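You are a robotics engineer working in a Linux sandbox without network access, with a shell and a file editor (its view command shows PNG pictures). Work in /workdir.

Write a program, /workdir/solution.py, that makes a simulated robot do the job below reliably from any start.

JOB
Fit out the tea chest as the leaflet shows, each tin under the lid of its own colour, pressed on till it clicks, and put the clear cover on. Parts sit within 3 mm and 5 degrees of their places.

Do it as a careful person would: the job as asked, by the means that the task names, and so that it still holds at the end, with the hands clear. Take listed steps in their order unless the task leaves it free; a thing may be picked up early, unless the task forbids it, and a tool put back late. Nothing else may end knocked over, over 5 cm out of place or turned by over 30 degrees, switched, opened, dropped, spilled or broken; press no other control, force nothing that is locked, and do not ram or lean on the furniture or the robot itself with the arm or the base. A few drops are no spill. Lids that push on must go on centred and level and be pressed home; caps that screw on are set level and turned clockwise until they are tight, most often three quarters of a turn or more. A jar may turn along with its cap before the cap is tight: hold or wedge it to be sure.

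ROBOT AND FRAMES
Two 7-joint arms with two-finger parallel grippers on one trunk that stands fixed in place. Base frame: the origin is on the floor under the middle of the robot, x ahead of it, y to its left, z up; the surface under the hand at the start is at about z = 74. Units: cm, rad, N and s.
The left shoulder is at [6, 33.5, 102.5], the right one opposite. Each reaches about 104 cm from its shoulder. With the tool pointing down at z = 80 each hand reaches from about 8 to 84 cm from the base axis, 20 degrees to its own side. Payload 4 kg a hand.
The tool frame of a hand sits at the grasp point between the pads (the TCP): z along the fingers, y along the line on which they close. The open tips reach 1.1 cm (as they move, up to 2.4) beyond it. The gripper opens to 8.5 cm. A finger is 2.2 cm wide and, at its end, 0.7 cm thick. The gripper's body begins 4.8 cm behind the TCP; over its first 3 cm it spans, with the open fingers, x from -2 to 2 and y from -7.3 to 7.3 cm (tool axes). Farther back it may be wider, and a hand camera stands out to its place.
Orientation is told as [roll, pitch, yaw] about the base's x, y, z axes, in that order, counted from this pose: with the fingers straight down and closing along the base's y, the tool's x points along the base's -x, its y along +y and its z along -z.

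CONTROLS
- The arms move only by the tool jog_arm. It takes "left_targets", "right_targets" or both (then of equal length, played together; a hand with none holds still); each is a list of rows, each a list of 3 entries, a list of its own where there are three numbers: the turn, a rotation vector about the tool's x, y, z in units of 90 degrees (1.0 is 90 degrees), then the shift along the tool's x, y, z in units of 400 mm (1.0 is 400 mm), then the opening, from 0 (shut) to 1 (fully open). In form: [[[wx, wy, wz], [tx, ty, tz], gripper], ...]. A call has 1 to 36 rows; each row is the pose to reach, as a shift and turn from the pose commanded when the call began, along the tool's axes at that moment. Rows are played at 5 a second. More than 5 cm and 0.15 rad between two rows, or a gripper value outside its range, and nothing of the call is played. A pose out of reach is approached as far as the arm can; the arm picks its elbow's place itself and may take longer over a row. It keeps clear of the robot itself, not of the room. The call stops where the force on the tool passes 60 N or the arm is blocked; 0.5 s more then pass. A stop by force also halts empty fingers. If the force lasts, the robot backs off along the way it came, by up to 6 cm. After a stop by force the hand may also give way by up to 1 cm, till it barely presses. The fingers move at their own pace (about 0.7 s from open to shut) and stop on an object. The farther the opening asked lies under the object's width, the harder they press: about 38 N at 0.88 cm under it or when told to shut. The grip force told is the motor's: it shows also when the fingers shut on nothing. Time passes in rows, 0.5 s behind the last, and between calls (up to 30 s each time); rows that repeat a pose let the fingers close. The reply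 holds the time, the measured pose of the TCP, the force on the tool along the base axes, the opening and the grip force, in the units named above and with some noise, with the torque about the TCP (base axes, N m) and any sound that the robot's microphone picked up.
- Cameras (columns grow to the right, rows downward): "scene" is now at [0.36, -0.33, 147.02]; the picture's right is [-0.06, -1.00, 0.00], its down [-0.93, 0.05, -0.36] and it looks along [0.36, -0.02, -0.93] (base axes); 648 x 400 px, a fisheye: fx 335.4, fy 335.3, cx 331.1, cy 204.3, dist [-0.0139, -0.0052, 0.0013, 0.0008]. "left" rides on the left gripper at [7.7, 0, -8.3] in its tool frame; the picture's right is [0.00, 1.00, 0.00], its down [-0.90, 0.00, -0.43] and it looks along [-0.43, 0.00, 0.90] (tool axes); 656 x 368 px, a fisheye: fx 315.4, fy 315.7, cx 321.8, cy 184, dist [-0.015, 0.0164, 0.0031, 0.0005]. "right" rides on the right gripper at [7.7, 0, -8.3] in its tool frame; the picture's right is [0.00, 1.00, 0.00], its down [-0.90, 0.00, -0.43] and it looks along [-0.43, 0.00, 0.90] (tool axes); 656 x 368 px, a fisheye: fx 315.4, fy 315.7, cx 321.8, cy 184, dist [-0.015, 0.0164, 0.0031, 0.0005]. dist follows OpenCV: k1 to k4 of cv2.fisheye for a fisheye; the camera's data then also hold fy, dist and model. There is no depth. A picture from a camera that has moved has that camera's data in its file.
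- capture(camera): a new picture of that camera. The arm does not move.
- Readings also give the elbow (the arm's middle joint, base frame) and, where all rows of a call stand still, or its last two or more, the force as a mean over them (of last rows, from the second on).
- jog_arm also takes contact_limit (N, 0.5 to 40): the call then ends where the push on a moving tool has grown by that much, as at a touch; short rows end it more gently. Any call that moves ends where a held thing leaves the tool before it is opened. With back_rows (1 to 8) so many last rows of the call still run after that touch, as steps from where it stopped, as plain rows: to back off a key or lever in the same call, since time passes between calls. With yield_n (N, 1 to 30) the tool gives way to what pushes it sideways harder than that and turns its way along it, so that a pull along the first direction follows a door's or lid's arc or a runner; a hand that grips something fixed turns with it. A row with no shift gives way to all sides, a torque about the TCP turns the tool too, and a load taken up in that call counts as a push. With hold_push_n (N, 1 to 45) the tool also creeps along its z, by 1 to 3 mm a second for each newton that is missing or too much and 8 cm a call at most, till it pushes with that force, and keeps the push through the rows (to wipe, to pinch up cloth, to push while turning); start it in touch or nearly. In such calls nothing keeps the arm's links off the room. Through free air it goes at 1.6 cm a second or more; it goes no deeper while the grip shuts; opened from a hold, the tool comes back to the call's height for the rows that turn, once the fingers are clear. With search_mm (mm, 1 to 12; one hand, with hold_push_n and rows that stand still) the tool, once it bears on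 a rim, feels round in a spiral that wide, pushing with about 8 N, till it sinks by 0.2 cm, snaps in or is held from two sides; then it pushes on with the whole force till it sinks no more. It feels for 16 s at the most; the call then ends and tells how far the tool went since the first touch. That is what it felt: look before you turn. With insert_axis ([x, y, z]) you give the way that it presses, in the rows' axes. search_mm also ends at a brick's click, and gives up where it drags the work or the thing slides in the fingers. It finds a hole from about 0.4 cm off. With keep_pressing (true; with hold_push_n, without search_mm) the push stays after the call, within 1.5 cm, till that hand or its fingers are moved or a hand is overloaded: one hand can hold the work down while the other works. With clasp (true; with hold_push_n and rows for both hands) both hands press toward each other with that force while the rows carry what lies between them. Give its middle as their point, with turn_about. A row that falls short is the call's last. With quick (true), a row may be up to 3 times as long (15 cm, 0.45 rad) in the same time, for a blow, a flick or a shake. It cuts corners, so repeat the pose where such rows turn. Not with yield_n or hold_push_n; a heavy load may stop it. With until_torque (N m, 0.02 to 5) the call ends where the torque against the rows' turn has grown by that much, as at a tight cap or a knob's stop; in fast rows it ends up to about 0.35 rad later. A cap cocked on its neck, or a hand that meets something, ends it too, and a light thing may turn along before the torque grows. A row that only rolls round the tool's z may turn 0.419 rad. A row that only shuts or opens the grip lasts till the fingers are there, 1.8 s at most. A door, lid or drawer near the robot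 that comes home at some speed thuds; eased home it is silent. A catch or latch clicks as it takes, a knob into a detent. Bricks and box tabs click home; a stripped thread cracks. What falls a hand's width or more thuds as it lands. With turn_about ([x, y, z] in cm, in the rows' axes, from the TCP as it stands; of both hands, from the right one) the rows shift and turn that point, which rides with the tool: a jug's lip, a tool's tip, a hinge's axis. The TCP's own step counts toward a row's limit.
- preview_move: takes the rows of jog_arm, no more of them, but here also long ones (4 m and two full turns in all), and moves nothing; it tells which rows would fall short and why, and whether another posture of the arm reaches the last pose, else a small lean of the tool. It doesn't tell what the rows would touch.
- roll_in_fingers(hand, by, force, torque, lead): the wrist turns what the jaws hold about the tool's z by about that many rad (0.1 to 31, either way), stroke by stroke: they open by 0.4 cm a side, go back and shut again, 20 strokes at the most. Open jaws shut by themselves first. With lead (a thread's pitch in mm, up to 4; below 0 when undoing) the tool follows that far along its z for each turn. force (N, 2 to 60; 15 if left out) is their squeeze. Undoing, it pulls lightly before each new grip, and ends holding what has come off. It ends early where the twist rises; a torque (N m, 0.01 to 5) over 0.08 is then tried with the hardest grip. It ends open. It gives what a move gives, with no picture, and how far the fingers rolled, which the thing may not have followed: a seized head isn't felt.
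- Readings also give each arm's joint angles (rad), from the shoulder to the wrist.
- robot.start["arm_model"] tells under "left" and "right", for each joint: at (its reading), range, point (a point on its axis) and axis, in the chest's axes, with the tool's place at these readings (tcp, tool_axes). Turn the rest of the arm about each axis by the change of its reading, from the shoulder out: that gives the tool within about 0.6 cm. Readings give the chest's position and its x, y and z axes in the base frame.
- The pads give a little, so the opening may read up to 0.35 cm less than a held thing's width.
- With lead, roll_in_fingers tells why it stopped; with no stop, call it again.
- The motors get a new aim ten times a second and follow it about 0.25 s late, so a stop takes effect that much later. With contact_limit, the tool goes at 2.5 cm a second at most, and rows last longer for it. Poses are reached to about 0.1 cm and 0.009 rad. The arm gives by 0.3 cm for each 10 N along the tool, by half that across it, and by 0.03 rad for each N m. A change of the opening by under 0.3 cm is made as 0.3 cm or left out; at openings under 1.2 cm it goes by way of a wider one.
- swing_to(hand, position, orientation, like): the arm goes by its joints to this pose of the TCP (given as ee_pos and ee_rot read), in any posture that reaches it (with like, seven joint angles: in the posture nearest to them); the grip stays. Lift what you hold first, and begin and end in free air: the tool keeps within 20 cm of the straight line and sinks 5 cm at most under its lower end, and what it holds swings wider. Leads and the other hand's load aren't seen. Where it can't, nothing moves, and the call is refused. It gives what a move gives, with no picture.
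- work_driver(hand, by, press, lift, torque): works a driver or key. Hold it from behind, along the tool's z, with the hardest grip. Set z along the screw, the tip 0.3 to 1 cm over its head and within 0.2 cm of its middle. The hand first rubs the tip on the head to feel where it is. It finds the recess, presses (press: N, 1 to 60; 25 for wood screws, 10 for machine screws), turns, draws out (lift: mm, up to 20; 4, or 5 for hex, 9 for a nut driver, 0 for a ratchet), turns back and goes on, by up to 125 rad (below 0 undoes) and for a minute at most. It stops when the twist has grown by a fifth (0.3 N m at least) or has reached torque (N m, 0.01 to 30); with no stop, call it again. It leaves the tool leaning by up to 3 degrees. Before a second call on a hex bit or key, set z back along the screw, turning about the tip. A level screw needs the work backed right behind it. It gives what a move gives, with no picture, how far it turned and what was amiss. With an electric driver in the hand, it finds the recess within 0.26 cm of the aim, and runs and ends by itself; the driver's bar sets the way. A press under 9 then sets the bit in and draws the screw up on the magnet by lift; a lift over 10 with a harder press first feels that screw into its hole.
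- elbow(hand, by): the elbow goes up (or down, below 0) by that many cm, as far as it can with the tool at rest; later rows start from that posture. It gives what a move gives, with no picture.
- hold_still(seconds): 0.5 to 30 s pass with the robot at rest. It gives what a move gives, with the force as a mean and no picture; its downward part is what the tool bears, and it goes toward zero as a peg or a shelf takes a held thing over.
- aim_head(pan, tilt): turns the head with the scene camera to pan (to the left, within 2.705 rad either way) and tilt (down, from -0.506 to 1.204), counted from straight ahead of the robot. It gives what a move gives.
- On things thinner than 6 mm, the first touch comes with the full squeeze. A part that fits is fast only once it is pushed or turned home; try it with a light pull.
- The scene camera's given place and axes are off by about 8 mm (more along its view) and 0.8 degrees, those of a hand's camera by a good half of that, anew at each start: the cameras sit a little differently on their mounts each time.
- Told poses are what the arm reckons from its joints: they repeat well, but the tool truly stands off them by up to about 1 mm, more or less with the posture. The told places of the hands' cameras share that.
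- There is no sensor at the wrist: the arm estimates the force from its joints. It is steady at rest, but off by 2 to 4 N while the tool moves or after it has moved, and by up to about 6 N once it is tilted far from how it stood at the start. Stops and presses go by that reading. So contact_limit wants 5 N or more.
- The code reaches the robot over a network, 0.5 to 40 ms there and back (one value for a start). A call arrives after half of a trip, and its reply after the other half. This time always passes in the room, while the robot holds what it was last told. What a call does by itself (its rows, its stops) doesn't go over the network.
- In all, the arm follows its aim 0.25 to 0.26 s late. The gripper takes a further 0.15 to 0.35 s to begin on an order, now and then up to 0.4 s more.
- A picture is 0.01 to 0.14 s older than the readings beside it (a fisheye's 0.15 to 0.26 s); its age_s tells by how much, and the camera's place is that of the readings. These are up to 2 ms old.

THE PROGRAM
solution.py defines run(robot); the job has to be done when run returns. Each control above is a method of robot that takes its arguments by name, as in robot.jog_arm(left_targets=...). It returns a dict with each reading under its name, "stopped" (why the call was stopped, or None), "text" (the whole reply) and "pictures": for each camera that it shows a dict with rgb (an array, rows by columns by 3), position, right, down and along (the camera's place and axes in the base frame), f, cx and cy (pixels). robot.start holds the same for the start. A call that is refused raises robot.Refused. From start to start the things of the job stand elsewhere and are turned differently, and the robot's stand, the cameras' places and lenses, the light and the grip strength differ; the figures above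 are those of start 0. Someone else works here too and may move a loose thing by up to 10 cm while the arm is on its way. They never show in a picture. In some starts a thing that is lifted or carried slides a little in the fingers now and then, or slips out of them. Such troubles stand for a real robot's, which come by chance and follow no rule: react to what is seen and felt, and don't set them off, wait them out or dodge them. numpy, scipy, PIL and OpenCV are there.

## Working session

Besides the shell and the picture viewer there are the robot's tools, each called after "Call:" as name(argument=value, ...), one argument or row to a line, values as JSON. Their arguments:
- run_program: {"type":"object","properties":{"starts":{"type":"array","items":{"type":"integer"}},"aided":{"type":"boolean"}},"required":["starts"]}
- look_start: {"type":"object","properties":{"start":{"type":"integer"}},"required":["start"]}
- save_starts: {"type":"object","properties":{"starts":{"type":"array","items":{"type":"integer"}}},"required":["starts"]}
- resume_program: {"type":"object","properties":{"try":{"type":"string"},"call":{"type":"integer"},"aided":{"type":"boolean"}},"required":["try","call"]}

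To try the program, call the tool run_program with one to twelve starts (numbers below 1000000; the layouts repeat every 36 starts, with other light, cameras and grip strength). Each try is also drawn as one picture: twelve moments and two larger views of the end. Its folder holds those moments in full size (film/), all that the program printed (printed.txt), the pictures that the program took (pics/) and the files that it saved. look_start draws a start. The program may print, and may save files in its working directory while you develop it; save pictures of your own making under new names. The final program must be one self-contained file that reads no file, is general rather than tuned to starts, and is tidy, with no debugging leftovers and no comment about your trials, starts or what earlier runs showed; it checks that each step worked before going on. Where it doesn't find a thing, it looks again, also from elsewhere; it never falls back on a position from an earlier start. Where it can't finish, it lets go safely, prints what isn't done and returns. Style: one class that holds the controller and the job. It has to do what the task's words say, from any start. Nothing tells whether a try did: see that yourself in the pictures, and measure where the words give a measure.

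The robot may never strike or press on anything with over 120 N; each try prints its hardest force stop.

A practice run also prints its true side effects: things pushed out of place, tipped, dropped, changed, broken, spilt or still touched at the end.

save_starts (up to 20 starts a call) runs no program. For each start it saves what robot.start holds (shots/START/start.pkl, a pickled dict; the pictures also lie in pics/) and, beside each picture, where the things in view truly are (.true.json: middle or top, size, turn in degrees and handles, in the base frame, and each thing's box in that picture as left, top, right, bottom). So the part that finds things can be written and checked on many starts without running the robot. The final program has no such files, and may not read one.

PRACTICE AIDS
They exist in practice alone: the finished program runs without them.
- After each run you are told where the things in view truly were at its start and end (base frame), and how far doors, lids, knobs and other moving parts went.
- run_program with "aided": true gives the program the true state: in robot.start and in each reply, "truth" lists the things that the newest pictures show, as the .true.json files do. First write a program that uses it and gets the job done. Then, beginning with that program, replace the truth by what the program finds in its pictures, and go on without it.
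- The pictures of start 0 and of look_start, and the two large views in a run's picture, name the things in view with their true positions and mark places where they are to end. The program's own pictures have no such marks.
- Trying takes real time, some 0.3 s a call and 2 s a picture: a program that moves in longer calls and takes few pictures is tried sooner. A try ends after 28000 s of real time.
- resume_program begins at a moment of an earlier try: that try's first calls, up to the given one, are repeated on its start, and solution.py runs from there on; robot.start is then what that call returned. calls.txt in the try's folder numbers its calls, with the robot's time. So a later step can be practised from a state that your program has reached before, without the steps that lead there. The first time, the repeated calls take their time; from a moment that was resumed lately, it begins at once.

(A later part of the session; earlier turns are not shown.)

```bash
cd /workdir && sed -n 520,1000p dev/job.py
```

```text
        others = [(t.pose, self.opaque(t)) for t in self.known(thing)]
        for view in views:
            pixels = self.project(view, points)
            hidden = self.hidden(view.pose[:3, 3], points.reshape(-1, 3) + 0.2 * UP, others + view.fingers)
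            yield (np.log(self.sample(view.rgb, pixels)[..., 0].clip(0) + 6),
                   self.inside(view, pixels, 3) & ~hidden.reshape(points.shape[:-1]))

    def gap_contrast(self, views, thing, pose):
        """How much darker than their sides the thing's slots or notches are, at this pose."""
        gaps = np.array(GAPS[thing.kind])
        points = self.apply(pose, gaps[:, None, :3] + np.array([[-0.8], [0], [0.8]]) * gaps[:, None, 3:])
        return sum((np.minimum(light[:, 0], light[:, 2]) - light[:, 1])[seen.all(1)].sum()
                   for light, seen in self.lights(views, thing, points))

    def hollowness(self, views, part, pose):
        """Above 0 if the side of a lid or of the scoop's bowl that should be open shows an inner wall."""
        x, z, radius, way = (0, 0, 2.4, -1) if part.kind == "lid" else (3.55, 2.2, 0.7, 1)
        points = self.apply(pose, [[(x + r * np.cos(a), r * np.sin(a), z) for a in np.arange(24) * PI / 12]
                                   for r in radius * np.array([0.4, 0.7, 0.85, 1])])
        total = 0.0
        for view, (light, seen) in zip(views, self.lights(views, part, points)):
            ray = view.pose[:3, 3] - points[0, 0]
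            if way * ray @ pose[:3, 2] > 0.3 * norm(ray) and seen.mean() > 0.5:
                total += min(np.ptp(np.percentile(light[seen], (4, 60))), 0.4) - 0.15
        return total

    def settled(self, views, part, pose):
        """A rough pose put the right way round, and flat on the table if it is nearly so."""
        middle = self.middle(part)
        if part.kind in ROUND or part is self.cover:
            x, y, z = pose[:3, 2 * (part.kind in ROUND)]
            pitch = np.arccos(np.clip(z, -1, 1)) - (part is self.cover) * PI / 2
            pose = self.frame(*self.apply(pose, middle), np.arctan2(y, x), pitch) @ self.frame(*-middle)
        if part.kind in HALF_LENGTH:
            ways = [self.turned(pose, middle, yaw, 0, roll) @ self.frame(x) for yaw in (0, PI)
                    for roll in (0, PI) for x in np.linspace(-0.6, 0.6, 7)]
            pose = max(ways, key=lambda p: self.gap_contrast(views, part, p))
        elif part.kind in ("lid", "scoop"):
            pose = max((pose, self.turned(pose, middle, 0, 0, PI)), key=lambda p: self.hollowness(views, part, p))
        level = self.frame(*self.apply(pose, middle))
        axis = pose[:3, np.abs(pose[2, :3]).argmax()]
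        level[:3, :3] = Rotation.from_rotvec(np.cross(axis * np.sign(axis[2]), UP)).as_matrix() @ pose[:3, :3]
        level = level @ self.frame(*-middle)
        level = self.raised(level, TABLE - self.apply(level, self.skin(SOLIDS[part.kind], 0.7)[:, :3])[:, 2].min())
        points = self.skin(self.opaque(part), 0.7)[:, :3]
        return level if norm(self.apply(level - pose, points), axis=1).max() < 0.55 else pose

    # ---------------------------------------------------------------- measuring things by edges

    @staticmethod
    def box_edges(eye, x, a, b, z, back, front, inward=False):
        """Points on the four level edges of a box at height z: place, tangent, outward, kind.

        An edge is of the kind `front` where the face under it shows, and else of the kind `back`.
        """
        rows = []
        for out, along, reach, half in (((1, 0, 0), (0, 1, 0), a, b), ((-1, 0, 0), (0, 1, 0), a, b),
                                        ((0, 1, 0), (1, 0, 0), b, a), ((0, -1, 0), (1, 0, 0), b, a)):
            out, along = np.array(out, float), np.array(along, float)
            end = max(half - 0.35, 0.3 * half)
            for s in np.linspace(-end, end, max(4, int(half * 4))):
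                point = np.array([x, 0, z]) + out * reach + along * s
                normal = -out if inward else out
                facing = (eye - point) @ normal / norm(eye - point)
                kind = back if facing < 0.01 else front if facing > 0.12 or front != BRIGHTNESS else None
                if kind is not None:
                    rows.append([*point, *along, *normal, kind])
        return rows

    @staticmethod
    def round_edges(eye, x, radius, z, back, front):
        """The same for a circle."""
        rows = []
        for angle in np.arange(48) * PI / 24:
            out = np.array([np.cos(angle), np.sin(angle), 0])
            point = np.array([x, 0, z]) + out * radius
            facing = (eye - point) @ out / norm(eye - point)
            kind = back if back == front or facing < 0.02 else front if facing > 0.12 else None
            if kind is not None:
                rows.append([*point, -out[1], out[0], 0, *out, kind])
        return rows

    def outline(self, kind, eye):
        """The edges of a thing that can be measured from this eye, in the thing's frame."""
        box, circle = self.box_edges, self.round_edges
        if kind == "chest":
            rows = (box(eye, 0, *BASE_HALF, 0, None, REDNESS)
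                    + box(eye, 0, *BASE_HALF, LEDGE, REDNESS, BRIGHTNESS)
                    + box(eye, 0, *LIP_HALF, RIM, REDNESS, BRIGHTNESS)
                    + box(eye, 0, *INSIDE_HALF, RIM, ANY, BRIGHTNESS, True))
            rows = [r for r in rows if r[9] != REDNESS or r[2] == 0 or not self.hidden(
                np.array(r[:3]) + 0.08 * np.array(r[6:9]), [2 * np.array(r[:3]) - eye],
                [(np.eye(4), [(0, 0, *BASE_HALF, 0, 0, LEDGE)])])[0]]
        elif kind in HALF_LENGTH:
            half = HALF_LENGTH[kind]
            sides = box(eye, 0, half, 0.25, 3.4, BRIGHTNESS, BRIGHTNESS)
            ends = box(eye, 0, 0.99 * half, 0.25, 3.4, ANY, None) + box(eye, 0, half, 0.25, 0, None, HUE)
            rows = [r for r in sides if r[3] and abs(r[0]) > 0.7] + [r for r in ends if r[4]]
        elif kind == "tin":
            rows = circle(eye, 0, 2.29, 5.17, DARKNESS, DARKNESS)
        elif kind == "lid":
            rows = circle(eye, 0, 2.75, 1.3, ANY, BRIGHTNESS) + circle(eye, 0, 2.75, 0, None, ANY)
        elif kind == "scoop":
            rows = box(eye, -1.4, 3.6, 0.58, 1.55, ANY, None) + box(eye, -1.4, 3.6, 0.58, 0.05, None, ANY)
            rows = [r for r in rows if r[0] < 1.8] + circle(eye, 3.55, 1.26, 2.2, DARKNESS, DARKNESS)
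        else:
            rows = box(eye, 0, 2.97, 0.67, 5.95, REDNESS, None) + box(eye, 0, 2.97, 0.67, 4.55, None, REDNESS)
        return np.array(rows, float).reshape(-1, 10)

    def trace(self, view, edges, pose, camera, reach):
        """Where the picture shows each edge, up to `reach` pixels to the side of its model."""
        at = self.project(view, self.apply(pose, edges[:, :3]), camera)
        along = self.project(view, self.apply(pose, edges[:, :3] + 0.1 * edges[:, 3:6]), camera) - at
        outward = self.project(view, self.apply(pose, edges[:, :3] + 0.1 * edges[:, 6:9]), camera) - at
        along /= norm(along, axis=1, keepdims=True)
        across = along[:, ::-1] * (-1, 1)
        across *= np.sign((across * outward).sum(1, keepdims=True))
        steps = np.arange(-reach - 2, reach + 2.1, 0.5)
        strip = (at[:, None, None] + steps[:, None, None] * across[:, None, None]
                 + np.arange(-1.5, 2)[:, None] * along[:, None, None])
        profile = self.sample(view.rgb, strip).mean(2)
        profile /= profile.mean((1, 2), keepdims=True) + 10
        slope = gaussian_filter1d(profile, 1.4, axis=1, order=1)
        shade = profile[:, :len(steps) // 3].mean(1, keepdims=True)
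        shade /= norm(shade, axis=2, keepdims=True) + 1e-6
        signals = np.array([slope[..., 1] - slope[..., 0], -slope.mean(2), slope.mean(2),
                            norm(np.cross(slope, shade), axis=2), norm(slope, axis=2) / 1.5])
        rows = np.arange(len(edges))
        signal = signals[edges[:, 9].astype(int), rows]
        peak = (signal * (1 - 0.4 * (steps / reach) ** 2))[:, 4:-4].argmax(1) + 4
        around = peak[:, None] + (-1, 0, 1)
        peak = np.take_along_axis(around, np.take_along_axis(signal, around, 1).argmax(1)[:, None], 1)[:, 0]
        before, top, after = (signal[rows, peak + k] for k in (-1, 0, 1))
        offset = steps[peak] + 0.25 * (before - after) / np.minimum(before - 2 * top + after, -1e-9)
        found = (top > 0.01) & (top >= before) & (top >= after)
        return at + across * np.where(found, offset, 0)[:, None], across, found

    def fit(self, views, thing, pose, slack, reaches, pivot=None, mount_slack=0.0):
        """Move the thing's model onto its edges in the views.

        `slack` is how far the pose may be off along and about the x, y, z of `pivot`, a frame on
        the thing (shifts, then yaw, pitch, roll). With `mount_slack` the camera's seat is fitted too.
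        Gives the pose, the least share of the edges that a view confirms, and the camera's shift.
        """
        pivot = np.eye(4) if pivot is None else pivot
        slack = np.r_[slack, mount_slack * np.array([1, 1, 1, 0.02, 0.02, 0.02])]
        free = np.flatnonzero(slack)
        x = np.zeros(len(free))
        others = [(t.pose, self.opaque(t)) for t in self.known(thing)]

        def unpack(values):
            change = np.zeros(12)
            change[free] = values * slack[free]
            return pose @ pivot @ self.frame(*change[:6]) @ inv(pivot), self.frame(*change[6:])

        def misses(values):
            moved, shift = unpack(values)
            return [((self.project(view, self.apply(moved, points), view.pose @ shift) - at) * across).sum(1)
                    for view, points, at, across, _ in traces]

        sights = []
        for view in views:
            eye = view.pose[:3, 3]
            edges = self.outline(thing.kind, self.apply(inv(pose), eye))
            points = self.apply(pose, edges[:, :3] + 0.05 * edges[:, 6:9] + 0.04 * UP)
            beside = self.apply(pose, edges[:, :3] + 0.25 * edges[:, 6:9] + 0.04 * UP)
            seen = self.inside(view, self.project(view, points), 6)
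            seen &= ~self.hidden(eye, points, others + view.fingers + [(pose, self.opaque(thing))])
            seen &= ~self.hidden(eye, beside, others + view.fingers)
            if seen.sum() < 8:
                return pose, 0.0, np.eye(4)
            sights.append((view, edges[seen]))
        for reach in reaches:
            moved, shift = unpack(x)
            traces = []
            for view, edges in sights:
                at, across, found = self.trace(view, edges, moved, view.pose @ shift, reach)
                traces.append((view, edges[found, :3], at[found], across[found], found))
            for _ in range(4):
                miss = np.concatenate(misses(x))
                slopes = np.column_stack([(np.concatenate(misses(x + 1e-3 * e)) - miss) / 1e-3
                                          for e in np.eye(len(x))])
                weight = 1 / (1 + (4 * miss / reach) ** 2)
                x -= np.linalg.solve(slopes.T @ (slopes * weight[:, None]) + np.eye(len(x)),
                                     slopes.T @ (weight * miss) + x)
        shares = []
        for miss, (_, edges), (*_, found) in zip(misses(x), sights, traces):
            found[found] = np.abs(miss) < 1.2
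            lengthwise = np.abs(edges[:, 3]) > 0.7
            shares += [found[group].mean() for group in (lengthwise, ~lengthwise) if group.sum() > 3]
        moved, shift = unpack(x)
        return moved, min(shares), shift

    def fit_flat(self, view, thing, pose, reaches=(9, 6, 4, 2.5, 2)):
        """Fit a thing that stands level at a known height."""
        slack = (1, 1, 0, 0 if thing.kind in ROUND else 0.1, 0, 0)
        pose = self.fit([view], thing, pose, slack, reaches[:-2])[0]
        return self.fit([view], thing, pose, slack, reaches[-2:])[:2]

    # ---------------------------------------------------------------- moving

    def tool(self, hand):
        roll, pitch, yaw = self.state[hand + "_ee_rot"]
        return self.frame(*self.state[hand + "_ee_pos"], yaw, pitch, roll) @ TOOL_DOWN

    @staticmethod
    def bearings(pose):
        """A tool's x, y, z, its yaw, and its swing from straight down about the base's x and y."""
        turn = Rotation.from_matrix((pose @ TOOL_DOWN)[:3, :3])
        yaw = 2 * np.arctan2(*turn.as_quat()[2:])
        return np.r_[pose[:3, 3], yaw, (turn * Rotation.from_rotvec(-yaw * UP)).as_rotvec()[:2]]

    def posed(self, bearings):
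        pose = self.frame(*bearings[:4]) @ TOOL_DOWN
        pose[:3, :3] = Rotation.from_rotvec([*bearings[4:], 0]).as_matrix() @ pose[:3, :3]
        return pose

    def yaw(self, pose):
        return self.bearings(pose)[3]

    @staticmethod
    def to_wrist(hand, pose):
        """From the shoulder to the wrist, with the tool at this pose."""
        return pose[:3, 3] - WRIST_LENGTH * pose[:3, 2] - (6.0, 33.3 * SIDE[hand], 102.5)

    def forearm(self, hand, pose):
        """The direction of the forearm, with the tool at this pose and the elbow up."""
        arm = self.to_wrist(hand, pose)
        length = norm(arm)
        fold = np.arccos(np.clip((length ** 2 + FOREARM ** 2 - UPPER_ARM ** 2) / (2 * length * FOREARM), -1, 1))
        rise = np.arcsin(arm[2] / length) - fold
        return np.r_[np.cos(rise) * arm[:2] / norm(arm[:2]), np.sin(rise)]

    def twist(self, hand, pose):
        """The tool's turn on the wrist; the last joint ends near 0 and near a full turn."""
        hinge = np.cross(self.forearm(hand, pose), pose[:3, 2])
        return np.arctan2(-hinge @ pose[:3, 0], hinge @ pose[:3, 1]) % (2 * PI)

    def strain(self, hand, pose):
        """0 for a pose that is easy to reach, and about 1 for each cm that it is out of reach."""
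        length = norm(self.to_wrist(hand, pose))
        forearm = self.forearm(hand, pose)
        bend = np.arccos(forearm @ pose[:3, 2])
        level = np.cross(UP, forearm) / norm(forearm[:2])
        folded = np.cross(forearm, pose[:3, 2]) @ level + abs(pose[:3, 2] @ level)
        return (max(0, length - REACH_MAX) + max(0, REACH_MIN - length)
                + 10 * (max(0, bend - 1.95) + max(0, 0.25 - min(bend, folded)))
                + 10 * max(0, abs(self.twist(hand, pose) - PI) - (PI - 0.4)))

    def jog(self, hand, poses, **options):
        """Play these poses; gives whether the hand got to the last one unhindered."""
        poses = list(poses)
        while poses:
            back, rows = inv(self.tool(hand)), []
            while poses and len(rows) < 36:
                step = back @ poses[0]
                turn = Rotation.from_matrix(step[:3, :3]).as_rotvec()
                if rows and norm(turn) > 2.9:
                    break
                rows.append([(turn / (PI / 2)).tolist(), (step[:3, 3] / 40).tolist(),
                             float(np.clip(self.opening[hand] / 8.5, 0, 1))])
                aim = poses.pop(0)
            self.state = self.robot.jog_arm(**{hand + "_targets": rows}, **options)
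            if self.held[hand] and re.search("^heard.*(snap|click)", self.state["text"], re.MULTILINE):
                self.held[hand].clicked = True
            miss = inv(aim) @ self.tool(hand)
            if self.state["stopped"] or norm(miss[:3, 3]) > 1.0 or np.trace(miss[:3, :3]) < 2.997:
                return False
        return True

    def line(self, start, end, step, turn=0.0):
        """Poses at most `step` apart on the straight way between two, with a yaw of about `turn`."""
        a, b = self.bearings(start), self.bearings(end)
        b[3] += 2 * PI * np.round((a[3] + turn - b[3]) / (2 * PI))
        count = int(np.ceil(max(norm((b - a)[:3]) / step, (abs((b - a)[3]) + norm((b - a)[4:])) / 0.14, 1)))
        return [self.posed(a + (b - a) * k / count) for k in range(1, count + 1)]

    def move(self, hand, pose, step=2.0, rest=0, **options):
        return self.jog(hand, self.line(self.tool(hand), pose, step) + [pose] * rest, **options)

    def bulk(self, hand):
        """Outer points of the hand and of what it holds, in the tool's frame."""
        points, part = self.hand_points(self.opening[hand]), self.held[hand]
        if part:
            points = np.r_[points, self.apply(part.grip, self.skin(SOLIDS[part.kind], 1.5)[:, :3])]
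        return points

    def leaflet_room(self, points):
        """How far the nearest of the points is from the leaflet or from the wall behind it."""
        wall = 17 - self.apply(inv(self.leaflet.pose), points)[..., 1]
        return np.minimum(self.clearance(points, [(self.leaflet.pose, SOLIDS["leaflet"])]), wall).min(-1)

    def off_leaflet(self, pose, points):
        """The pose, drawn back as far as it takes to keep these points of the tool off the leaflet."""
        while self.leaflet.pose is not None and self.leaflet_room(self.apply(pose, points)) < 2.2:
            pose = self.frame(x=-1) @ pose
        return pose

    def within_reach(self, hand, pose):
        """The pose, shifted level to or from the shoulder as far as the arm's reach asks."""
        arm = self.to_wrist(hand, pose)
        flat = norm(arm[:2])
        least, most = (np.sqrt(max(r ** 2 - arm[2] ** 2, 1)) for r in (REACH_MIN, REACH_MAX + 0.8))
        return self.frame(*(arm[:2] / flat * (np.clip(flat, least, most) - flat))) @ pose

    def travel(self, hand, goal, rest=3):
        """Go to a pose over the top of all things and round the leaflet, turning as the wrist allows."""
        def aloft(pose):
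            lift = max(0, CLEAR - self.apply(pose, bulk)[:, 2].min())
            return self.within_reach(hand, self.raised(pose, lift))

        bulk, start = self.bulk(hand), self.tool(hand)
        up, over = aloft(start), aloft(goal)
        arms = [self.to_wrist(hand, p) for p in (up, over)]
        wanted = (self.twist(hand, over) - PI + SIDE[hand] * self.state[hand + "_joint angles"][6]
                  + np.arctan2(arms[1][1], arms[1][0]) - np.arctan2(arms[0][1], arms[0][0]))
        way = self.line(up, over, 3.5, wanted)
        if len(way) > 1:
            way = [self.off_leaflet(aloft(pose), bulk) for pose in [up, *way]]
        poses = []
        for pose in [up, *way, over, goal]:
            last = poses[-1] if poses else start
            if np.abs(pose - last).max() > 1e-3:
                poses += self.line(last, pose, 2.0 if pose is up or pose is goal else 3.6)
        return self.jog(hand, poses + [goal] * rest)

    def set_opening(self, hand, width):
        self.opening[hand] = width
        self.jog(hand, [self.tool(hand)] * 2)

    def park(self, hand):
        """Take a hand to its own side, out of the other's way and the head's view, with the elbow up."""
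        goal = self.frame(32, 47 * SIDE[hand], 98, PI) @ TOOL_DOWN
        if norm(self.tool(hand)[:3, 3] - goal[:3, 3]) < 1:
            return
        arrived = self.travel(hand, goal)
        if not arrived or abs(self.state[hand + "_joint angles"][4]) > 1.5:
            self.move(hand, self.within_reach(hand, self.raised(self.tool(hand), 6)))
            self.state = self.robot.swing_to(hand=hand, position=goal[:3, 3].tolist(),
                                             orientation=[0, 0, PI], like=ELBOW_UP)

    def take_over(self, hand):
        self.park("left" if hand == "right" else "right")

    def viewpoint(self, hand, target, yaw, distance, pitch=0.3):
        """A pose in reach from which the hand's camera looks at the target."""
        mount, bulk = self.mount[hand], self.bulk(hand)
        options = []
        for more in (0, 0.15, -0.15, -0.3, 0.3, -0.45):
            for roll in (0, 0.15, -0.15, 0.3, -0.3):
                pose = self.frame(yaw=yaw, pitch=pitch + more, roll=roll) @ TOOL_DOWN
                pose[:3, 3] = target - pose[:3, :3] @ (mount[:3, 3] + distance * mount[:3, 2])
                cramped = max(0, 2.5 - self.leaflet_room(self.apply(pose, bulk)))
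                options.append((0.3 * (self.strain(hand, pose) + cramped) + abs(more) + 1.5 * abs(roll), pose))
        return self.off_leaflet(self.within_reach(hand, min(options, key=lambda o: o[0])[1]), bulk)

    def look_at(self, hand, thing, distance):
        """A picture of a thing from above, taken with the wrist turned about as it is."""
        self.opening[hand] = self.opening[hand] if self.held[hand] else 8.5
        top = self.apply(thing.pose, min(max(solid[6] for solid in SOLIDS[thing.kind]), 6) * UP)
        self.travel(hand, self.viewpoint(hand, top, self.yaw(self.tool(hand)), distance))
        return self.look(hand)

    def survey(self, hand, point, distance, aside=0):
        """Pictures of a place from four sides; with `aside` it lies off the pictures' middle."""
        self.take_over(hand)
        self.opening[hand] = 8.5
        bearing = np.arctan2(point[1] - 33.3 * SIDE[hand], point[0] - 6)
        views = []
        for twist in (0.8, 2.35, 3.9, 5.45)[::1 if self.twist(hand, self.tool(hand)) < PI else -1]:
            target = self.apply(self.frame(*point, bearing + twist), (0, aside * np.sin(2 * twist), 0))
            self.travel(hand, self.viewpoint(hand, target, bearing + twist, distance, 0))
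            views.append(self.look(hand))
        return views

    # ---------------------------------------------------------------- taking stock

    def head_views(self):
        """Pictures of the whole table, with the hands out of the way and the head turned anew for each."""
        for hand in SIDE:
            self.park(hand)
        for pan, tilt in ((0, 1.0), (0.3, 0.9), (-0.3, 0.9), (0, 1.2)):
            self.robot.aim_head(pan=pan, tilt=tilt)
            self.state = self.robot.hold_still(seconds=0.5)
            yield self.look("scene")

    def overview(self, things):
        """Find things with the head's camera, looking again in other ways for those it misses."""
        for view in self.head_views():
            missing = []
            for thing in things:
                pose, score = self.search(view, thing)
                if score > 0.55:
                    self.note(thing, pose)
                else:
                    missing.append(thing)
            things = missing
            if not things:
                break
        return things

    def note(self, thing, pose):
        """Record a thing's pose, with those of the parts that it carries."""
        if thing is self.chest and thing.pose is not None:
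            if pose[:3, 0] @ thing.pose[:3, 0] < 0:
                pose = pose @ self.frame(yaw=PI)
            for part in self.parts:
                if part.stage in ("placed", "done"):
                    part.pose = pose @ inv(thing.pose) @ part.pose
        if thing is self.rack:
            for divider, y in zip(self.dividers, RACK_ROWS):
                if divider.racked:
                    divider.pose = pose @ self.frame(0, y, RACK_FLOOR)
        thing.pose = pose

    def calibrate(self, hand):
        """Measure the chest, and how the camera sits on the hand, from four sides."""
        for _ in range(3):
            middle = self.apply(self.chest.pose, 3 * UP)
            views = self.survey(hand, middle, 23, 6)
            pose, score = self.search(views[-1], self.chest, middle)
            pose = self.fit_flat(views[-1], self.chest, pose, (12, 9, 6, 4, 3))[0]
            for reaches in ((16, 12, 8, 5), (4, 2.5, 2)):
                pose, share, shift = self.fit(views, self.chest, pose, (1, 1, 0, 0.1, 0, 0), reaches,
                                              mount_slack=0.5)
                for view in views:
                    view.pose = view.pose @ shift
            if share > 0.6:
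                self.mount[hand] = inv(views[0].tool) @ views[0].pose
                self.chest.pose = max((pose, pose @ self.frame(yaw=PI)),
                                      key=lambda p: self.gap_contrast(views, self.chest, p))
                return
            self.overview([self.chest])
        raise RuntimeError("the chest could not be measured")

    def locate(self, view, part):
        """Measure a part that stands about where it was last seen; gives whether it was found."""
        pose, score = part.pose, 1.0
        if part.racked:
            row = self.frame(0, RACK_ROWS[[d is part for d in self.dividers].index(True)], RACK_FLOOR)
            pose, score = self.search(view, self.rack, self.rack.pose[:3, 3])
            pose = pose @ row if score > 0.5 else part.pose
        elif part.kind not in HALF_LENGTH:
            pose, score = self.search(view, part, part.pose[:3, 3])
        if score < 0.5 and not part.racked:
            return False
        pose, share = self.fit_flat(view, part, pose, (14, 9, 6, 4, 2.5, 2))
        if share > 0.5 and part.racked:
            self.note(self.rack, pose @ inv(row))
        elif share > 0.5:
            part.pose = pose
        return share > 0.5

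    def locate_neighbours(self, view, part):
        for other in self.known(part):
            if other.kind in ROUND and other.stage == "ready" and norm((other.pose - part.pose)[:3, 3]) < 20:
                self.locate(view, other)

    def find(self, hand, thing):
        """Look for an upright thing from higher up; gives whether it was found."""
        view = self.look_at(hand, thing, 28)
        pose, score = self.search(view, thing, thing.pose[:3, 3], 16)
        if thing is self.chest:
            pose, score = max((self.fit_flat(view, thing, guess, (12, 9, 6, 4, 3, 2))
                               for guess in (thing.pose, pose)), key=lambda fit: fit[1])
        if score > 0.6:
            self.note(thing, pose)
        return score > 0.6

    def find_anywhere(self, hand, thing):
        if not self.find(hand, thing) and self.overview([thing]):
            raise RuntimeError(f"the {thing.name} is not to be found")

    def find_fallen(self, part):
        """Find a part however it lies: round the place where it was lost, or else anywhere on the table."""
        near = self.apply(part.pose, self.middle(part))
        for attempt in range(5):
            views = self.survey("left" if near[1] > 0 else "right", near, 24)
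            self.locate_neighbours(views[attempt % 4], part)
            pose, quality = self.search_fallen(views, part, near)
            seen = quality > 0.3
```

```bash
cd /workdir && sed -n 1000,1526p dev/job.py
```

```text
            seen = quality > 0.3
            if not seen:
                pose, quality = self.search_fallen(list(self.head_views()), part)
            last, near = near, self.apply(pose, self.middle(part))
            part.pose = self.settled(views, part, pose) if seen else pose
            if seen and norm(near - last) < 9:
                return
        raise RuntimeError(f"the {part.name} is not to be found")

    # ---------------------------------------------------------------- planning a grasp

    def grasps(self, part):
        """Ways to hold a part: the tool's pose in the part's frame, and the width between the pads.

        A grasp that is not `direct` only serves to set the part down at a handier place.
        """
        kind = part.kind
        spots = {"short": [(0, 1.9, 0), (0, 1.9, PI)], "long": [(-1.95, 1.9, 0), (4.65, 1.9, PI)],
                 "tin": [(0, 4.2, 0)], "lid": [(0, 0.25, 0)],
                 "scoop": [(-3.8, 0.7, 0), (-3.8, 0.7, PI)],
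                 "cover": [(0, 4.7, turn) for turn in (0, PI, PI / 2, -PI / 2)]}[kind]
        for x, z, yaw in spots:
            by_ends = abs(np.sin(yaw)) > 0.5
            width = 6.0 if by_ends else WIDTH[kind]
            for lean in (0, 0.1, -0.1, 0.2, -0.2, 0.3, -0.3, 0.4, -0.4, 0.5, -0.5, 0.6, 0.7):
                lift = 0 if kind in HALF_LENGTH else 1.1 * abs(np.sin(lean))
                pose = self.frame(x, 0, z + lift, yaw, lean) @ self.frame(z=self.tip(width)) @ TOOL_DOWN
                direct = abs(lean) < 0.55 and (kind != "scoop" or -0.55 < lean * np.cos(yaw) < 0.15)
                yield SimpleNamespace(pose=pose, width=width, upright=True, direct=direct,
                                      cost=(25 if kind in HALF_LENGTH else 4) * abs(lean) + 1.5 * by_ends
                                      + 4 * (not direct))

    def homes(self, part):
        """The poses that a part may have in the chest, in the chest's frame."""
        if part.kind == "scoop":
            return [part.home @ self.frame(5, pitch=SCOOP_TILT) @ self.frame(-5)]
        turns = {"short": (0, PI), "cover": (0, PI), "long": (0,)}.get(part.kind, PI / 4 + np.arange(4) * PI / 2)
        return [part.home @ self.frame(yaw=turn) for turn in turns]

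    def reach_cost(self, hand, pose, lift):
        return 5 * max(self.strain(hand, pose), self.strain(hand, self.raised(pose, lift)))

    def plan(self, part):
        """The best hand and grasp for taking the part from where it is to where it belongs."""
        turns = np.arange(24) * PI / 12 if part.kind in ROUND else [0]
        tilts = {"short": 0.03, "long": 0.03, "scoop": 0.1}.get(part.kind, 0) * np.arange(-3, 4)
        tilts = np.unique(tilts)
        scenery = self.scenery(part)
        options = []
        for grasp in self.grasps(part):
            opening = grasp.width + GAP[part.kind]
            points = np.r_[self.hand_points(opening), self.hand_points(grasp.width)]
            tips = self.apply(grasp.pose, self.tip(grasp.width) * UP)
            picks = [part.pose @ self.frame(*tips + abs(tilt) * UP, turn, 0, tilt) @ self.frame(*-tips) @ grasp.pose
                     for turn in turns for tilt in tilts]
            room = self.clearance(np.array([self.apply(p, points) for p in picks]), scenery).min(1)
            extras = 6 * np.maximum(0, 1.2 - room) + 30 * np.abs(np.tile(tilts, len(turns)))
            for hand in SIDE:
                places = [self.chest.pose @ home @ grasp.pose for home in self.homes(part)]
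                twists = np.array([self.twist(hand, p) for p in places])
                costs = [self.reach_cost(hand, p, 5) * grasp.direct for p in places] + 0.15 * np.abs(twists - PI)
                now = self.twist(hand, self.tool(hand))
                for pick, extra in zip(picks, extras):
                    twist = self.twist(hand, pick)
                    total = (grasp.cost + extra + self.reach_cost(hand, pick, 4) + 0.1 * abs(twist - now)
                             + 0.01 * norm(self.to_wrist(hand, pick)) + min(costs + 0.15 * np.abs(twists - twist)))
                    options.append(SimpleNamespace(cost=total, hand=hand, pick=pick, grasp=grasp, opening=opening))
        return min(options, key=lambda option: option.cost)

    # ---------------------------------------------------------------- picking up

    def holds(self, hand):
        """Whether the fingers still have their part; one that is gone is taken to lie below them."""
        part = self.held[hand]
        if part and abs(self.state[hand + "_width"] - part.grasp.width + 0.03) > 0.38:
            x, y = (self.tool(hand) @ part.grip)[:2, 3]
            part.pose, part.stage, self.held[hand] = self.frame(x, y, TABLE), "astray", None
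            self.move(hand, self.within_reach(hand, self.raised(self.tool(hand), 4)))
        return self.held[hand] is not None

    def lookout(self, hand, part, pick, higher):
        """A pose over this one from which the camera sees a divider from above, other parts from the side."""
        if part.kind in HALF_LENGTH:
            return self.viewpoint(hand, self.apply(part.pose, 3.4 * UP), self.yaw(pick), 21 + higher)
        away = self.frame(yaw=self.yaw(pick))[:3, 0]
        offset = (pick[:3, :3] @ CAMERA_PLACE) @ away
        pose = self.frame(*away * min(0, -7 - offset)) @ self.raised(pick, 6.5 + higher)
        return self.off_leaflet(self.within_reach(hand, pose), self.bulk(hand))

    def approach(self, part):
        """Bring a hand over the part and measure it; gives the plan to take it, or None."""
        plan = self.plan(part)
        for attempt in range(5):
            hand, expected = plan.hand, part.pose
            self.take_over(hand)
            self.opening[hand] = 8.5
            self.travel(hand, self.lookout(hand, part, plan.pick, 1.5 * attempt))
            view = self.look(hand)
            found = self.locate(view, part)
            if found:
                self.locate_neighbours(view, part)
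            elif part.racked:
                self.find_anywhere(hand, self.rack)
            elif part.kind in HALF_LENGTH or not self.find(hand, part):
                break
            plan = self.plan(part)
            if found and plan.hand == hand and norm((part.pose - expected)[:3, 3]) < 3.5:
                return plan
        part.stage, part.racked = "astray", False
        return None

    def grab(self, part, plan, start=None):
        """Come to a part from `start`, or from above, and shut the fingers; gives whether it is held."""
        hand, grasp = plan.hand, plan.grasp
        self.opening[hand] = plan.opening
        if start is None:
            top = part.pose[2, 3] + max(solid[6] for solid in SOLIDS[part.kind])
            start = self.raised(plan.pick, top + 1.2 - self.apply(plan.pick, self.bulk(hand))[:, 2].min())
        if not self.travel(hand, start, rest=2):
            return False
        self.move(hand, plan.pick, step=0.5, contact_limit=10)
        if norm((self.tool(hand) - plan.pick)[:3, 3]) < 0.35:
            self.set_opening(hand, max(0, grasp.width - 1.0))
            width = self.state[hand + "_width"]
            if abs(width - grasp.width) < 0.4:
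                part.grip = inv(grasp.pose)
                part.grip[[0, 2], 3] = (inv(self.tool(hand)) @ part.pose)[[0, 2], 3]
                part.grasp, part.hand, part.pose, part.racked = grasp, hand, None, False
                self.held[hand] = part
                return True
            self.set_opening(hand, max(plan.opening, width + 0.6))
        self.move(hand, start)
        return False

    def pick(self, part, plan, start=None):
        """Take the part and lift it; gives whether it came along."""
        if self.grab(part, plan, start):
            self.move(plan.hand, self.within_reach(plan.hand, self.raised(self.tool(plan.hand), 2.0)), step=0.7)
        return self.holds(plan.hand)

    def release(self, hand, pose):
        """Let go of the part at this pose, and draw the fingers up and away."""
        part, self.held[hand] = self.held[hand], None
        part.pose = pose
        self.set_opening(hand, part.grasp.width + (0.4 if part.kind == "scoop" else 1.0))
        self.move(hand, self.within_reach(hand, self.raised(self.tool(hand), 3.5)), step=1.2)

    def free_place(self, hand, part, attitude):
        """A pose on the bare table where the hand can set the part down in this attitude."""
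        spots = np.array([(x, y, TABLE) for x in range(36, 70, 3) for y in range(-45, 46, 3)])
        points = self.apply(attitude, self.skin(SOLIDS[part.kind], 0.7)[:, :3])
        scenery, bulk = self.scenery(part), self.hand_points(part.grasp.width + 1)
        room = self.clearance(spots + 0.3 * UP, scenery) - norm(points[:, :2], axis=1).max()
        costs = np.maximum(0, 8 - room) + 0.05 * norm(spots - (52, 20 * SIDE[hand], TABLE), axis=1)
        now = self.twist(hand, self.tool(hand))
        options = []
        for k in np.argsort(costs)[:6]:
            for yaw in np.arange(24) * PI / 12:
                pose = self.frame(*spots[k] - points[:, 2].min() * UP, yaw) @ attitude
                tool = pose @ inv(part.grip)
                cramped = max(0, 2 - self.clearance(self.apply(tool, bulk), scenery).min())
                twist = self.twist(hand, tool)
                options.append((costs[k] + 5 * cramped + self.reach_cost(hand, tool, 5)
                                + 0.15 * abs(twist - now) + 0.2 * abs(twist - PI), pose))
        return min(options, key=lambda option: option[0])[1]

    def put_down(self, hand):
        """Set the held part down on the table, upright if the grip allows that."""
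        part = self.held[hand]
        attitude = np.eye(4)
        if not part.grasp.upright:
            attitude[:3, :3] = (TOOL_DOWN @ part.grip)[:3, :3]
        pose = self.free_place(hand, part, attitude)
        goal = pose @ inv(part.grip)
        self.travel(hand, self.raised(goal, 4.5))
        if self.holds(hand):
            self.move(hand, self.raised(goal, -1.0), step=0.4, contact_limit=12)
        if self.holds(hand):
            self.release(hand, pose)

    # ---------------------------------------------------------------- setting a fallen part up again

    def pinches(self, part):
        """Ways to hold a part from any side, each with how much it is to be avoided."""
        if part.kind in ROUND:
            heights, width = ((1.3, 2.6, 4.3), 5.05) if part.kind == "tin" else ((0.65,), 5.5)
            lines = [(self.frame(z=z, yaw=yaw), width) for z in heights for yaw in np.arange(24) * PI / 12]
        else:
            x, _, half, thick, _, low, high = SOLIDS[part.kind][0]
            xs, z = x + np.linspace(-1, 1, 7) * (half - 1.2), (low + high) / 2
            heights = (z - 0.8, z + 0.8) if part.kind in HALF_LENGTH else (z,)
            lines = [(self.frame(x, 0, z, yaw), 2 * thick) for x in xs for z in heights for yaw in (0, PI)]
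            if part is not self.cover:
                lines += [(self.frame(x, 0, z, 0, 0, s * PI / 2), high - low) for x in xs for s in (-1, 1)]
        leans = [self.frame(pitch=lean) for lean in np.arange(24) * PI / 12]
        for width in {width for _, width in lines}:
            hand = self.hand_points(width)
            for bite in (0.15, 0.4, 0.8, 1.3):
                reach = self.frame(z=self.tip(width) - bite) @ TOOL_DOWN
                for line, lean in itertools.product([line for line, w in lines if w == width], leans):
                    pose = line @ lean @ reach
                    upright = (abs(pose[2, 1]) < 0.1 and pose[2, 2] < -0.45
                               and self.apply(pose, hand)[:, 2].min() > 0.1)
                    yield SimpleNamespace(pose=pose, width=width, upright=upright, direct=False,
                                          cost=2 * (1.3 - bite) + 0.1 * abs(line[0, 3]))

    def room(self, tools, points, scenery):
        """For each pose of a tool, how free these points of it are, there and on the way in."""
        points = np.vstack([points - back * UP for back in (0, 2.5, 5)])
        world = np.einsum("nij,pj->npi", tools[:, :3, :3], points) + tools[:, None, :3, 3]
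        return self.clearance(world, scenery).min(1), world[..., 2].min(1) - TABLE

    def plan_fetch(self, part):
        """The best hand and pinch for lifting a part as it lies, and the plan to hand it over if need be."""
        scenery = [s for s in self.scenery(part) if self.clearance(part.pose[:3, 3], [s]) < 22]
        options = []
        for width, group in itertools.groupby(self.pinches(part), lambda grasp: grasp.width):
            ways = []
            for grasp, tilt in itertools.product(group, (0, 0.25, 0.5) if width < 1.5 else (0,)):
                pick = part.pose @ grasp.pose
                if pick[2, 2] < -0.45 and tilt < abs(pick[2, 1]) + 0.15:
                    pick = self.turned(pick, (self.tip(width) - 0.3) * UP, 0, 0, np.copysign(tilt, pick[2, 1]))
                    ways.append((grasp, pick, grasp.cost + 4 * (not grasp.upright) + 6 * tilt))
            picks = np.array([way[1] for way in ways]).reshape(-1, 4, 4)
            shut, above = self.room(picks, self.hand_points(width), scenery)
            for gap in (1.2, 2.4):
                points = self.hand_points(width + gap)
                room = np.minimum(shut, self.room(picks, points, scenery)[0])
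                own = self.room(picks, points, [(part.pose, SOLIDS[part.kind])])[0]
                extras = (4 * np.maximum(0, 0.8 - room) + 30 * np.maximum(0, 0.1 - np.minimum(room, own))
                          + 60 * np.maximum(0, 0.05 - above) + 3 * (1 + picks[:, 2, 2]) + 1.5 * (gap < 2))
                options += [SimpleNamespace(cost=cost + extra, pick=pick, grasp=grasp, opening=width + gap)
                            for (grasp, pick, cost), extra in zip(ways, extras)]
        plans = []
        for option in sorted(options, key=lambda option: option.cost)[:400]:
            for hand in SIDE:
                cost = (option.cost + self.reach_cost(hand, option.pick, 5)
                        + 0.01 * norm(self.to_wrist(hand, option.pick))
                        + 3 * sum(np.abs(option.pick - failed).max() < 0.8 for failed in part.failed))
                plans.append(SimpleNamespace(**{**vars(option), "cost": cost, "hand": hand, "passing": None}))
        plans.sort(key=lambda plan: plan.cost)
        tried = []
        for plan in plans:
            if plan.grasp.upright:
                return min([plan, *tried], key=lambda plan: plan.cost)
            if len(tried) < 6 and all(np.abs(plan.pick - other.pick).max() > 0.9 for other in tried):
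                plan.passing = self.plan_passing(plan.hand, part, plan.grasp)
                plan.cost += plan.passing.cost
                tried.append(plan)
        return min(tried, key=lambda plan: plan.cost)

    def plan_passing(self, giver, part, given):
        """How and where the other hand takes over a part that is held by the given grasp, to stand it up."""
        taker = "left" if giver == "right" else "right"
        obstacles = [(given.pose, self.hand_solids(given.width + 1) + HAND_BODY)]
        grasps = [grasp for grasp in self.pinches(part) if grasp.upright]
        width, poses = grasps[0].width, np.array([grasp.pose for grasp in grasps])
        points = np.r_[self.hand_points(width), self.skin(self.hand_solids(width + 2.4) + HAND_BODY, 3)[:, :3]]
        costs = 4 * np.maximum(0, 1.5 - self.room(poses, points, obstacles)[0]) + 3 * (1 + poses[:, 2, 2])
        costs += 10 * np.maximum(0, poses[:, :3, 2] @ given.pose[:3, 2] - 0.1) + [g.cost for g in grasps]
        options = []
        for k in np.argsort(costs)[:16]:
            tools = {giver: given.pose, taker: poses[k]}
            apart = (tools["right"] - tools["left"])[:3, 2]
            facing = np.eye(4)
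            facing[:3, :3] = Rotation.align_vectors([(0, 1, 0)], [apart])[0].as_matrix()
            hull = np.vstack([self.apply(tool, points[::4]) for tool in tools.values()])
            for x, pitch in itertools.product((44, 56), np.arange(24) * PI / 12):
                pose = self.frame(x, 0, 0, 0, pitch) @ facing
                pose = self.raised(pose, CLEAR + 1 - self.apply(pose, hull)[:, 2].min())
                cost = costs[k] + 0.1 * (pose[2, 3] - CLEAR)
                for hand, tool in tools.items():
                    cost += (5 * self.strain(hand, pose @ tool) + 0.3 * abs(self.twist(hand, pose @ tool) - PI)
                             + 3 * max(0, (pose @ tool)[2, 2] + 0.3))
                options.append(SimpleNamespace(cost=cost, hand=taker, pick=pose @ poses[k], grasp=grasps[k],
                                               opening=width + 2.4, pose=pose))
        return min(options, key=lambda option: option.cost)

    def hand_over(self, giver, part, plan):
        """Pass the part to the other hand; gives the hand that has it afterwards."""
        if not self.travel(giver, plan.pose @ inv(part.grip)) or not self.holds(giver):
            return giver
        part.pose, opening = self.tool(giver) @ part.grip, part.grasp.width + 1.6
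        if not self.grab(part, plan, plan.pick @ self.frame(z=-9)):
            part.pose = None
            self.park(plan.hand)
            return giver
        self.held[giver] = None
        self.set_opening(giver, opening)
        self.move(giver, self.tool(giver) @ self.frame(z=-9), step=1.0)
        self.park(giver)
        return plan.hand

    def recover(self, part):
        """Find a part that may lie anyhow; unless it is in its place or stands on the table, stand it there."""
        self.find_fallen(part)
        middle = self.middle(part)
        at_home = inv(self.chest.pose @ part.home) @ part.pose
        lined_up = abs(at_home[0, 0]) if part.kind in ("short", "cover") else at_home[0, 0]
        if (norm(self.apply(at_home, middle) - middle) < 0.6 and at_home[2, 2] > 0.98
                and (part.kind in ROUND or lined_up > 0.98) and (part.clicked or part.kind != "lid")):
            part.pose = self.chest.pose @ part.home @ self.frame(*at_home[:2, 3], 0, self.figures(at_home)[3])
            part.stage = "placed"
        elif part.pose[2, 2] > 0.999 and part.pose[2, 3] < TABLE + 0.1:
            part.pose = self.frame(*part.pose[:2, 3], TABLE, self.figures(part.pose)[3])
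            part.stage = "ready"
        else:
            plan = self.plan_fetch(part)
            hand = plan.hand
            self.take_over(hand)
            if not self.pick(part, plan, plan.pick @ self.frame(z=-5)):
                part.failed.append(plan.pick)
                return
            if plan.passing:
                hand = self.hand_over(hand, part, plan.passing)
            if self.holds(hand):
                self.put_down(hand)
            self.park(hand)

    # ---------------------------------------------------------------- putting in place

    def measure_grip(self, view, part):
        """Find how far the part has sunk or tipped in the fingers; gives whether it was seen."""
        held = view.tool @ part.grip
        tips = self.apply(view.tool, (self.tip(part.grasp.width) - 0.5) * UP)
        pivot = inv(held) @ self.frame(*tips, self.yaw(view.tool))
        best, most = held, 0.5
        for sunk in (0, 0.5, 1.0):
            pose, share, _ = self.fit([view], part, self.raised(held, -sunk),
                                      (0.015, 0.2, 0.15, 0, 0.01, 0), (10, 6, 4, 3), pivot)
            if share > most:
                best, most = pose, share + 0.15
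        part.grip[[0, 2]] = (inv(view.tool) @ best)[[0, 2]]
        return most > 0.5

    def measure_chest(self, view):
        """Refine the chest's pose; gives whether the picture shows it where it was."""
        pose, share = self.fit_flat(view, self.chest, self.chest.pose, (4, 3, 2.5, 2))
        if share > 0.5:
            self.note(self.chest, pose)
        return share > 0.5

    def line_up(self, hand, part):
        """Hold the part over its place and measure both; gives the pose to bring it to, or None."""
        def effort(home):
            pose = self.chest.pose @ home @ inv(part.grip)
            twist = self.twist(hand, pose)
            return self.reach_cost(hand, pose, 5) + 0.15 * (abs(twist - now) + abs(twist - PI))

        now = self.twist(hand, self.tool(hand))
        home = min(self.homes(part), key=effort)
        for attempt in range(4):
            hover = self.raised(self.chest.pose @ home @ inv(part.grip), DEPTH[part.kind] + 2.5 + 1.5 * attempt)
            if part.kind in ("lid", "cover"):
                hover = self.raised(hover, 1.0) @ self.frame(x=-3.0 if part.kind == "lid" else 5.0)
            self.travel(hand, self.within_reach(hand, hover))
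            if not self.holds(hand):
                break
            view = self.look(hand)
            seen = self.measure_grip(view, part)
            part.pose = view.tool @ part.grip
            chest_seen = self.measure_chest(view)
            target = self.chest.pose @ home
            if part.kind == "lid" and chest_seen:
                tin = self.tins[part.colour]
                pose, share = self.fit_flat(view, tin, tin.pose)
                tin.pose, seen = (pose, seen) if share > 0.5 else (tin.pose, False)
                target[:2, 3] = tin.pose[:2, 3]
            part.pose = None
            if not chest_seen:
                self.find_anywhere(hand, self.chest)
            elif seen or attempt > 1:
                return target
        return None

    def lower(self, hand, part, target, depth, sway=0.0):
        """Bring the held part straight down to the target; gives by how much it stays above it.

        With `sway` it goes to and fro along its length as it enters, to feel for its slots.
        """
        goal = target @ inv(part.grip)
        self.move(hand, self.raised(goal, depth + 0.6), step=1.2, rest=1)
        poses = [self.raised(target @ self.frame(sway * np.sin(k * PI / 4)), depth + 0.1 - 0.06 * k) @ inv(part.grip)
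                 for k in range(13 if sway else 1)]
        poses += self.line(poses[-1], self.raised(goal, -0.03 if part.kind == "scoop" else -0.3), 0.4)
        self.jog(hand, poses, contact_limit=8)
        return self.tool(hand)[2, 3] - goal[2, 3]

    def press(self, hand, lid, target):
        """Press the held lid on till it clicks, then set the tin back in the middle of its cell."""
        for force in (20, 30, 42):
            if not lid.clicked:
                self.jog(hand, [self.tool(hand)] * 8, hold_push_n=force)
        lid.clicked |= (self.tool(hand) @ lid.grip)[2, 3] - target[2, 3] < 0.15
        if lid.clicked:
            self.move(hand, self.raised(self.tool(hand), 2.4), step=0.8, rest=1)
            target[:2, 3] = (self.chest.pose @ lid.home)[:2, 3]
            self.lower(hand, lid, target, 0)
        return lid.clicked

    def place(self, hand, part):
        """Carry the part to the chest and put it in; if it jams, take it out again."""
        target = self.line_up(hand, part)
        if target is None:
            return
        part.clicked = False
        sway = min(0.1 + 0.05 * part.jams, 0.2) if part.kind in HALF_LENGTH else 0
        short = self.lower(hand, part, target, DEPTH[part.kind], sway)
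        if not self.holds(hand):
            return
        home = short < (0.3 if part.kind in ("scoop", "cover") else 0.7)
        if home and (part.kind != "lid" or self.press(hand, part, target)):
            self.release(hand, self.chest.pose @ part.home if part.kind == "scoop" else target)
            part.stage = "placed"
        else:
            self.move(hand, self.raised(target @ inv(part.grip), DEPTH[part.kind] + 6), step=1.0)
            part.jams += 1
            if part.jams % 2 == 0:
                part.stage = "astray"

    # ---------------------------------------------------------------- checking

    def offset(self, view, part):
        """Measure a part in the chest; gives how far it is off its place, or None if it is not seen."""
        pose, share = self.fit_flat(view, part, part.pose, (6, 4, 3, 2))
        if share < 0.45:
            return None
        part.pose = pose
        x, y, _, yaw, _, _ = self.figures(inv(self.chest.pose @ part.home) @ pose)
        return max(np.hypot(x, y), 0 if part.kind in ROUND else 3.4 * abs(np.sin(yaw)))

    def adjust(self, hand, part):
        """Take a part that stands in the chest once more and set it right."""
        target = self.chest.pose @ part.home
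        if part.kind in ROUND:
            target[:3, :3] = part.pose[:3, :3]
        elif target[:3, 0] @ part.pose[:3, 0] < 0:
            target = target @ self.frame(yaw=PI)
        if part.kind == "scoop":
            self.slide(hand, part, target)
        elif self.grab(part, SimpleNamespace(hand=hand, pick=part.pose @ part.grasp.pose, grasp=part.grasp,
                                             opening=part.grasp.width + 1.0)):
            self.move(hand, self.raised(self.tool(hand), 0.5))
            self.lower(hand, part, target, 0)
            self.release(hand, target)

    def slide(self, hand, scoop, target):
        """Draw the scoop along its narrow bay with the shut fingertips pressed on its handle."""
        touch = min((self.frame(-0.3, 0, 1.6 + self.tip(0), s * PI / 2) @ TOOL_DOWN for s in (-1, 1)),
                    key=lambda t: abs(self.twist(hand, scoop.pose @ t) - PI))
        self.opening[hand] = 0
        self.travel(hand, self.raised(scoop.pose @ touch, 3))
        self.move(hand, self.raised(scoop.pose @ touch, -0.4), step=0.4, contact_limit=5)
        start = self.tool(hand)
        end = target @ inv(scoop.pose) @ start
        self.jog(hand, [start] * 3 + self.line(start, end, 0.1) + [end] * 2, hold_push_n=6)
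        self.move(hand, self.raised(self.tool(hand), 4), step=1.0)
        scoop.pose = target

    def check(self, hand, part):
        """See that a part sits in its place, and set it right if not; gives whether it does."""
        for attempt in range(5):
            view = self.look_at(hand, part, 19 + attempt)
            if not self.measure_chest(view):
                self.find_anywhere(hand, self.chest)
                continue
            off = self.offset(view, part)
            if off is None:
                continue
            if off < (0.3 if part.kind in HALF_LENGTH or attempt > 2 else 0.17):
                return True
            if part.kind not in HALF_LENGTH:
                self.adjust(hand, part)
        return False

    # ---------------------------------------------------------------- the job

    def bring(self, part):
        """Take an upright part to its place; if it does not get there, set it down on the table."""
        plan = self.approach(part)
        if plan and self.pick(part, plan):
            if part.grasp.direct:
                self.place(plan.hand, part)
            if self.holds(plan.hand):
                self.put_down(plan.hand)

    def install(self, part):
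        """Get a part into its place, going on from wherever it ends up if it slips or jams."""
        for _ in range(16):
            if part.stage == "astray":
                self.recover(part)
            elif part.stage == "ready":
                self.bring(part)
            if part.stage == "placed":
                part.stage = "done" if self.check(part.hand, part) else "astray"
            if part.stage == "done":
                return
        raise RuntimeError(f"the {part.name} could not be put in its place")

    def take_stock(self):
        missing = self.overview([self.leaflet, self.chest, self.rack, *self.parts[4:]])
        if missing:
            raise RuntimeError("not found: " + ", ".join(t.name for t in missing))
        for hand in ("right", "left"):
            self.calibrate(hand)
        self.find("left", self.leaflet)

    def run(self):
        try:
            self.take_stock()
            for part in self.parts:
                self.install(part)
        except (RuntimeError, self.robot.Refused) as trouble:
            print("Stopped:", trouble)
        for hand in SIDE:
            try:
                if self.holds(hand):
                    self.put_down(hand)
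                self.park(hand)
            except self.robot.Refused as trouble:
                print(f"The {hand} arm stays where it is:", trouble)
        left = [part.name for part in self.parts if part.stage != "done"]
        print("Not done: " + ", ".join(left) if left else "The tea chest is fitted out.")


def run(robot):
    TeaChestJob(robot).run()
```

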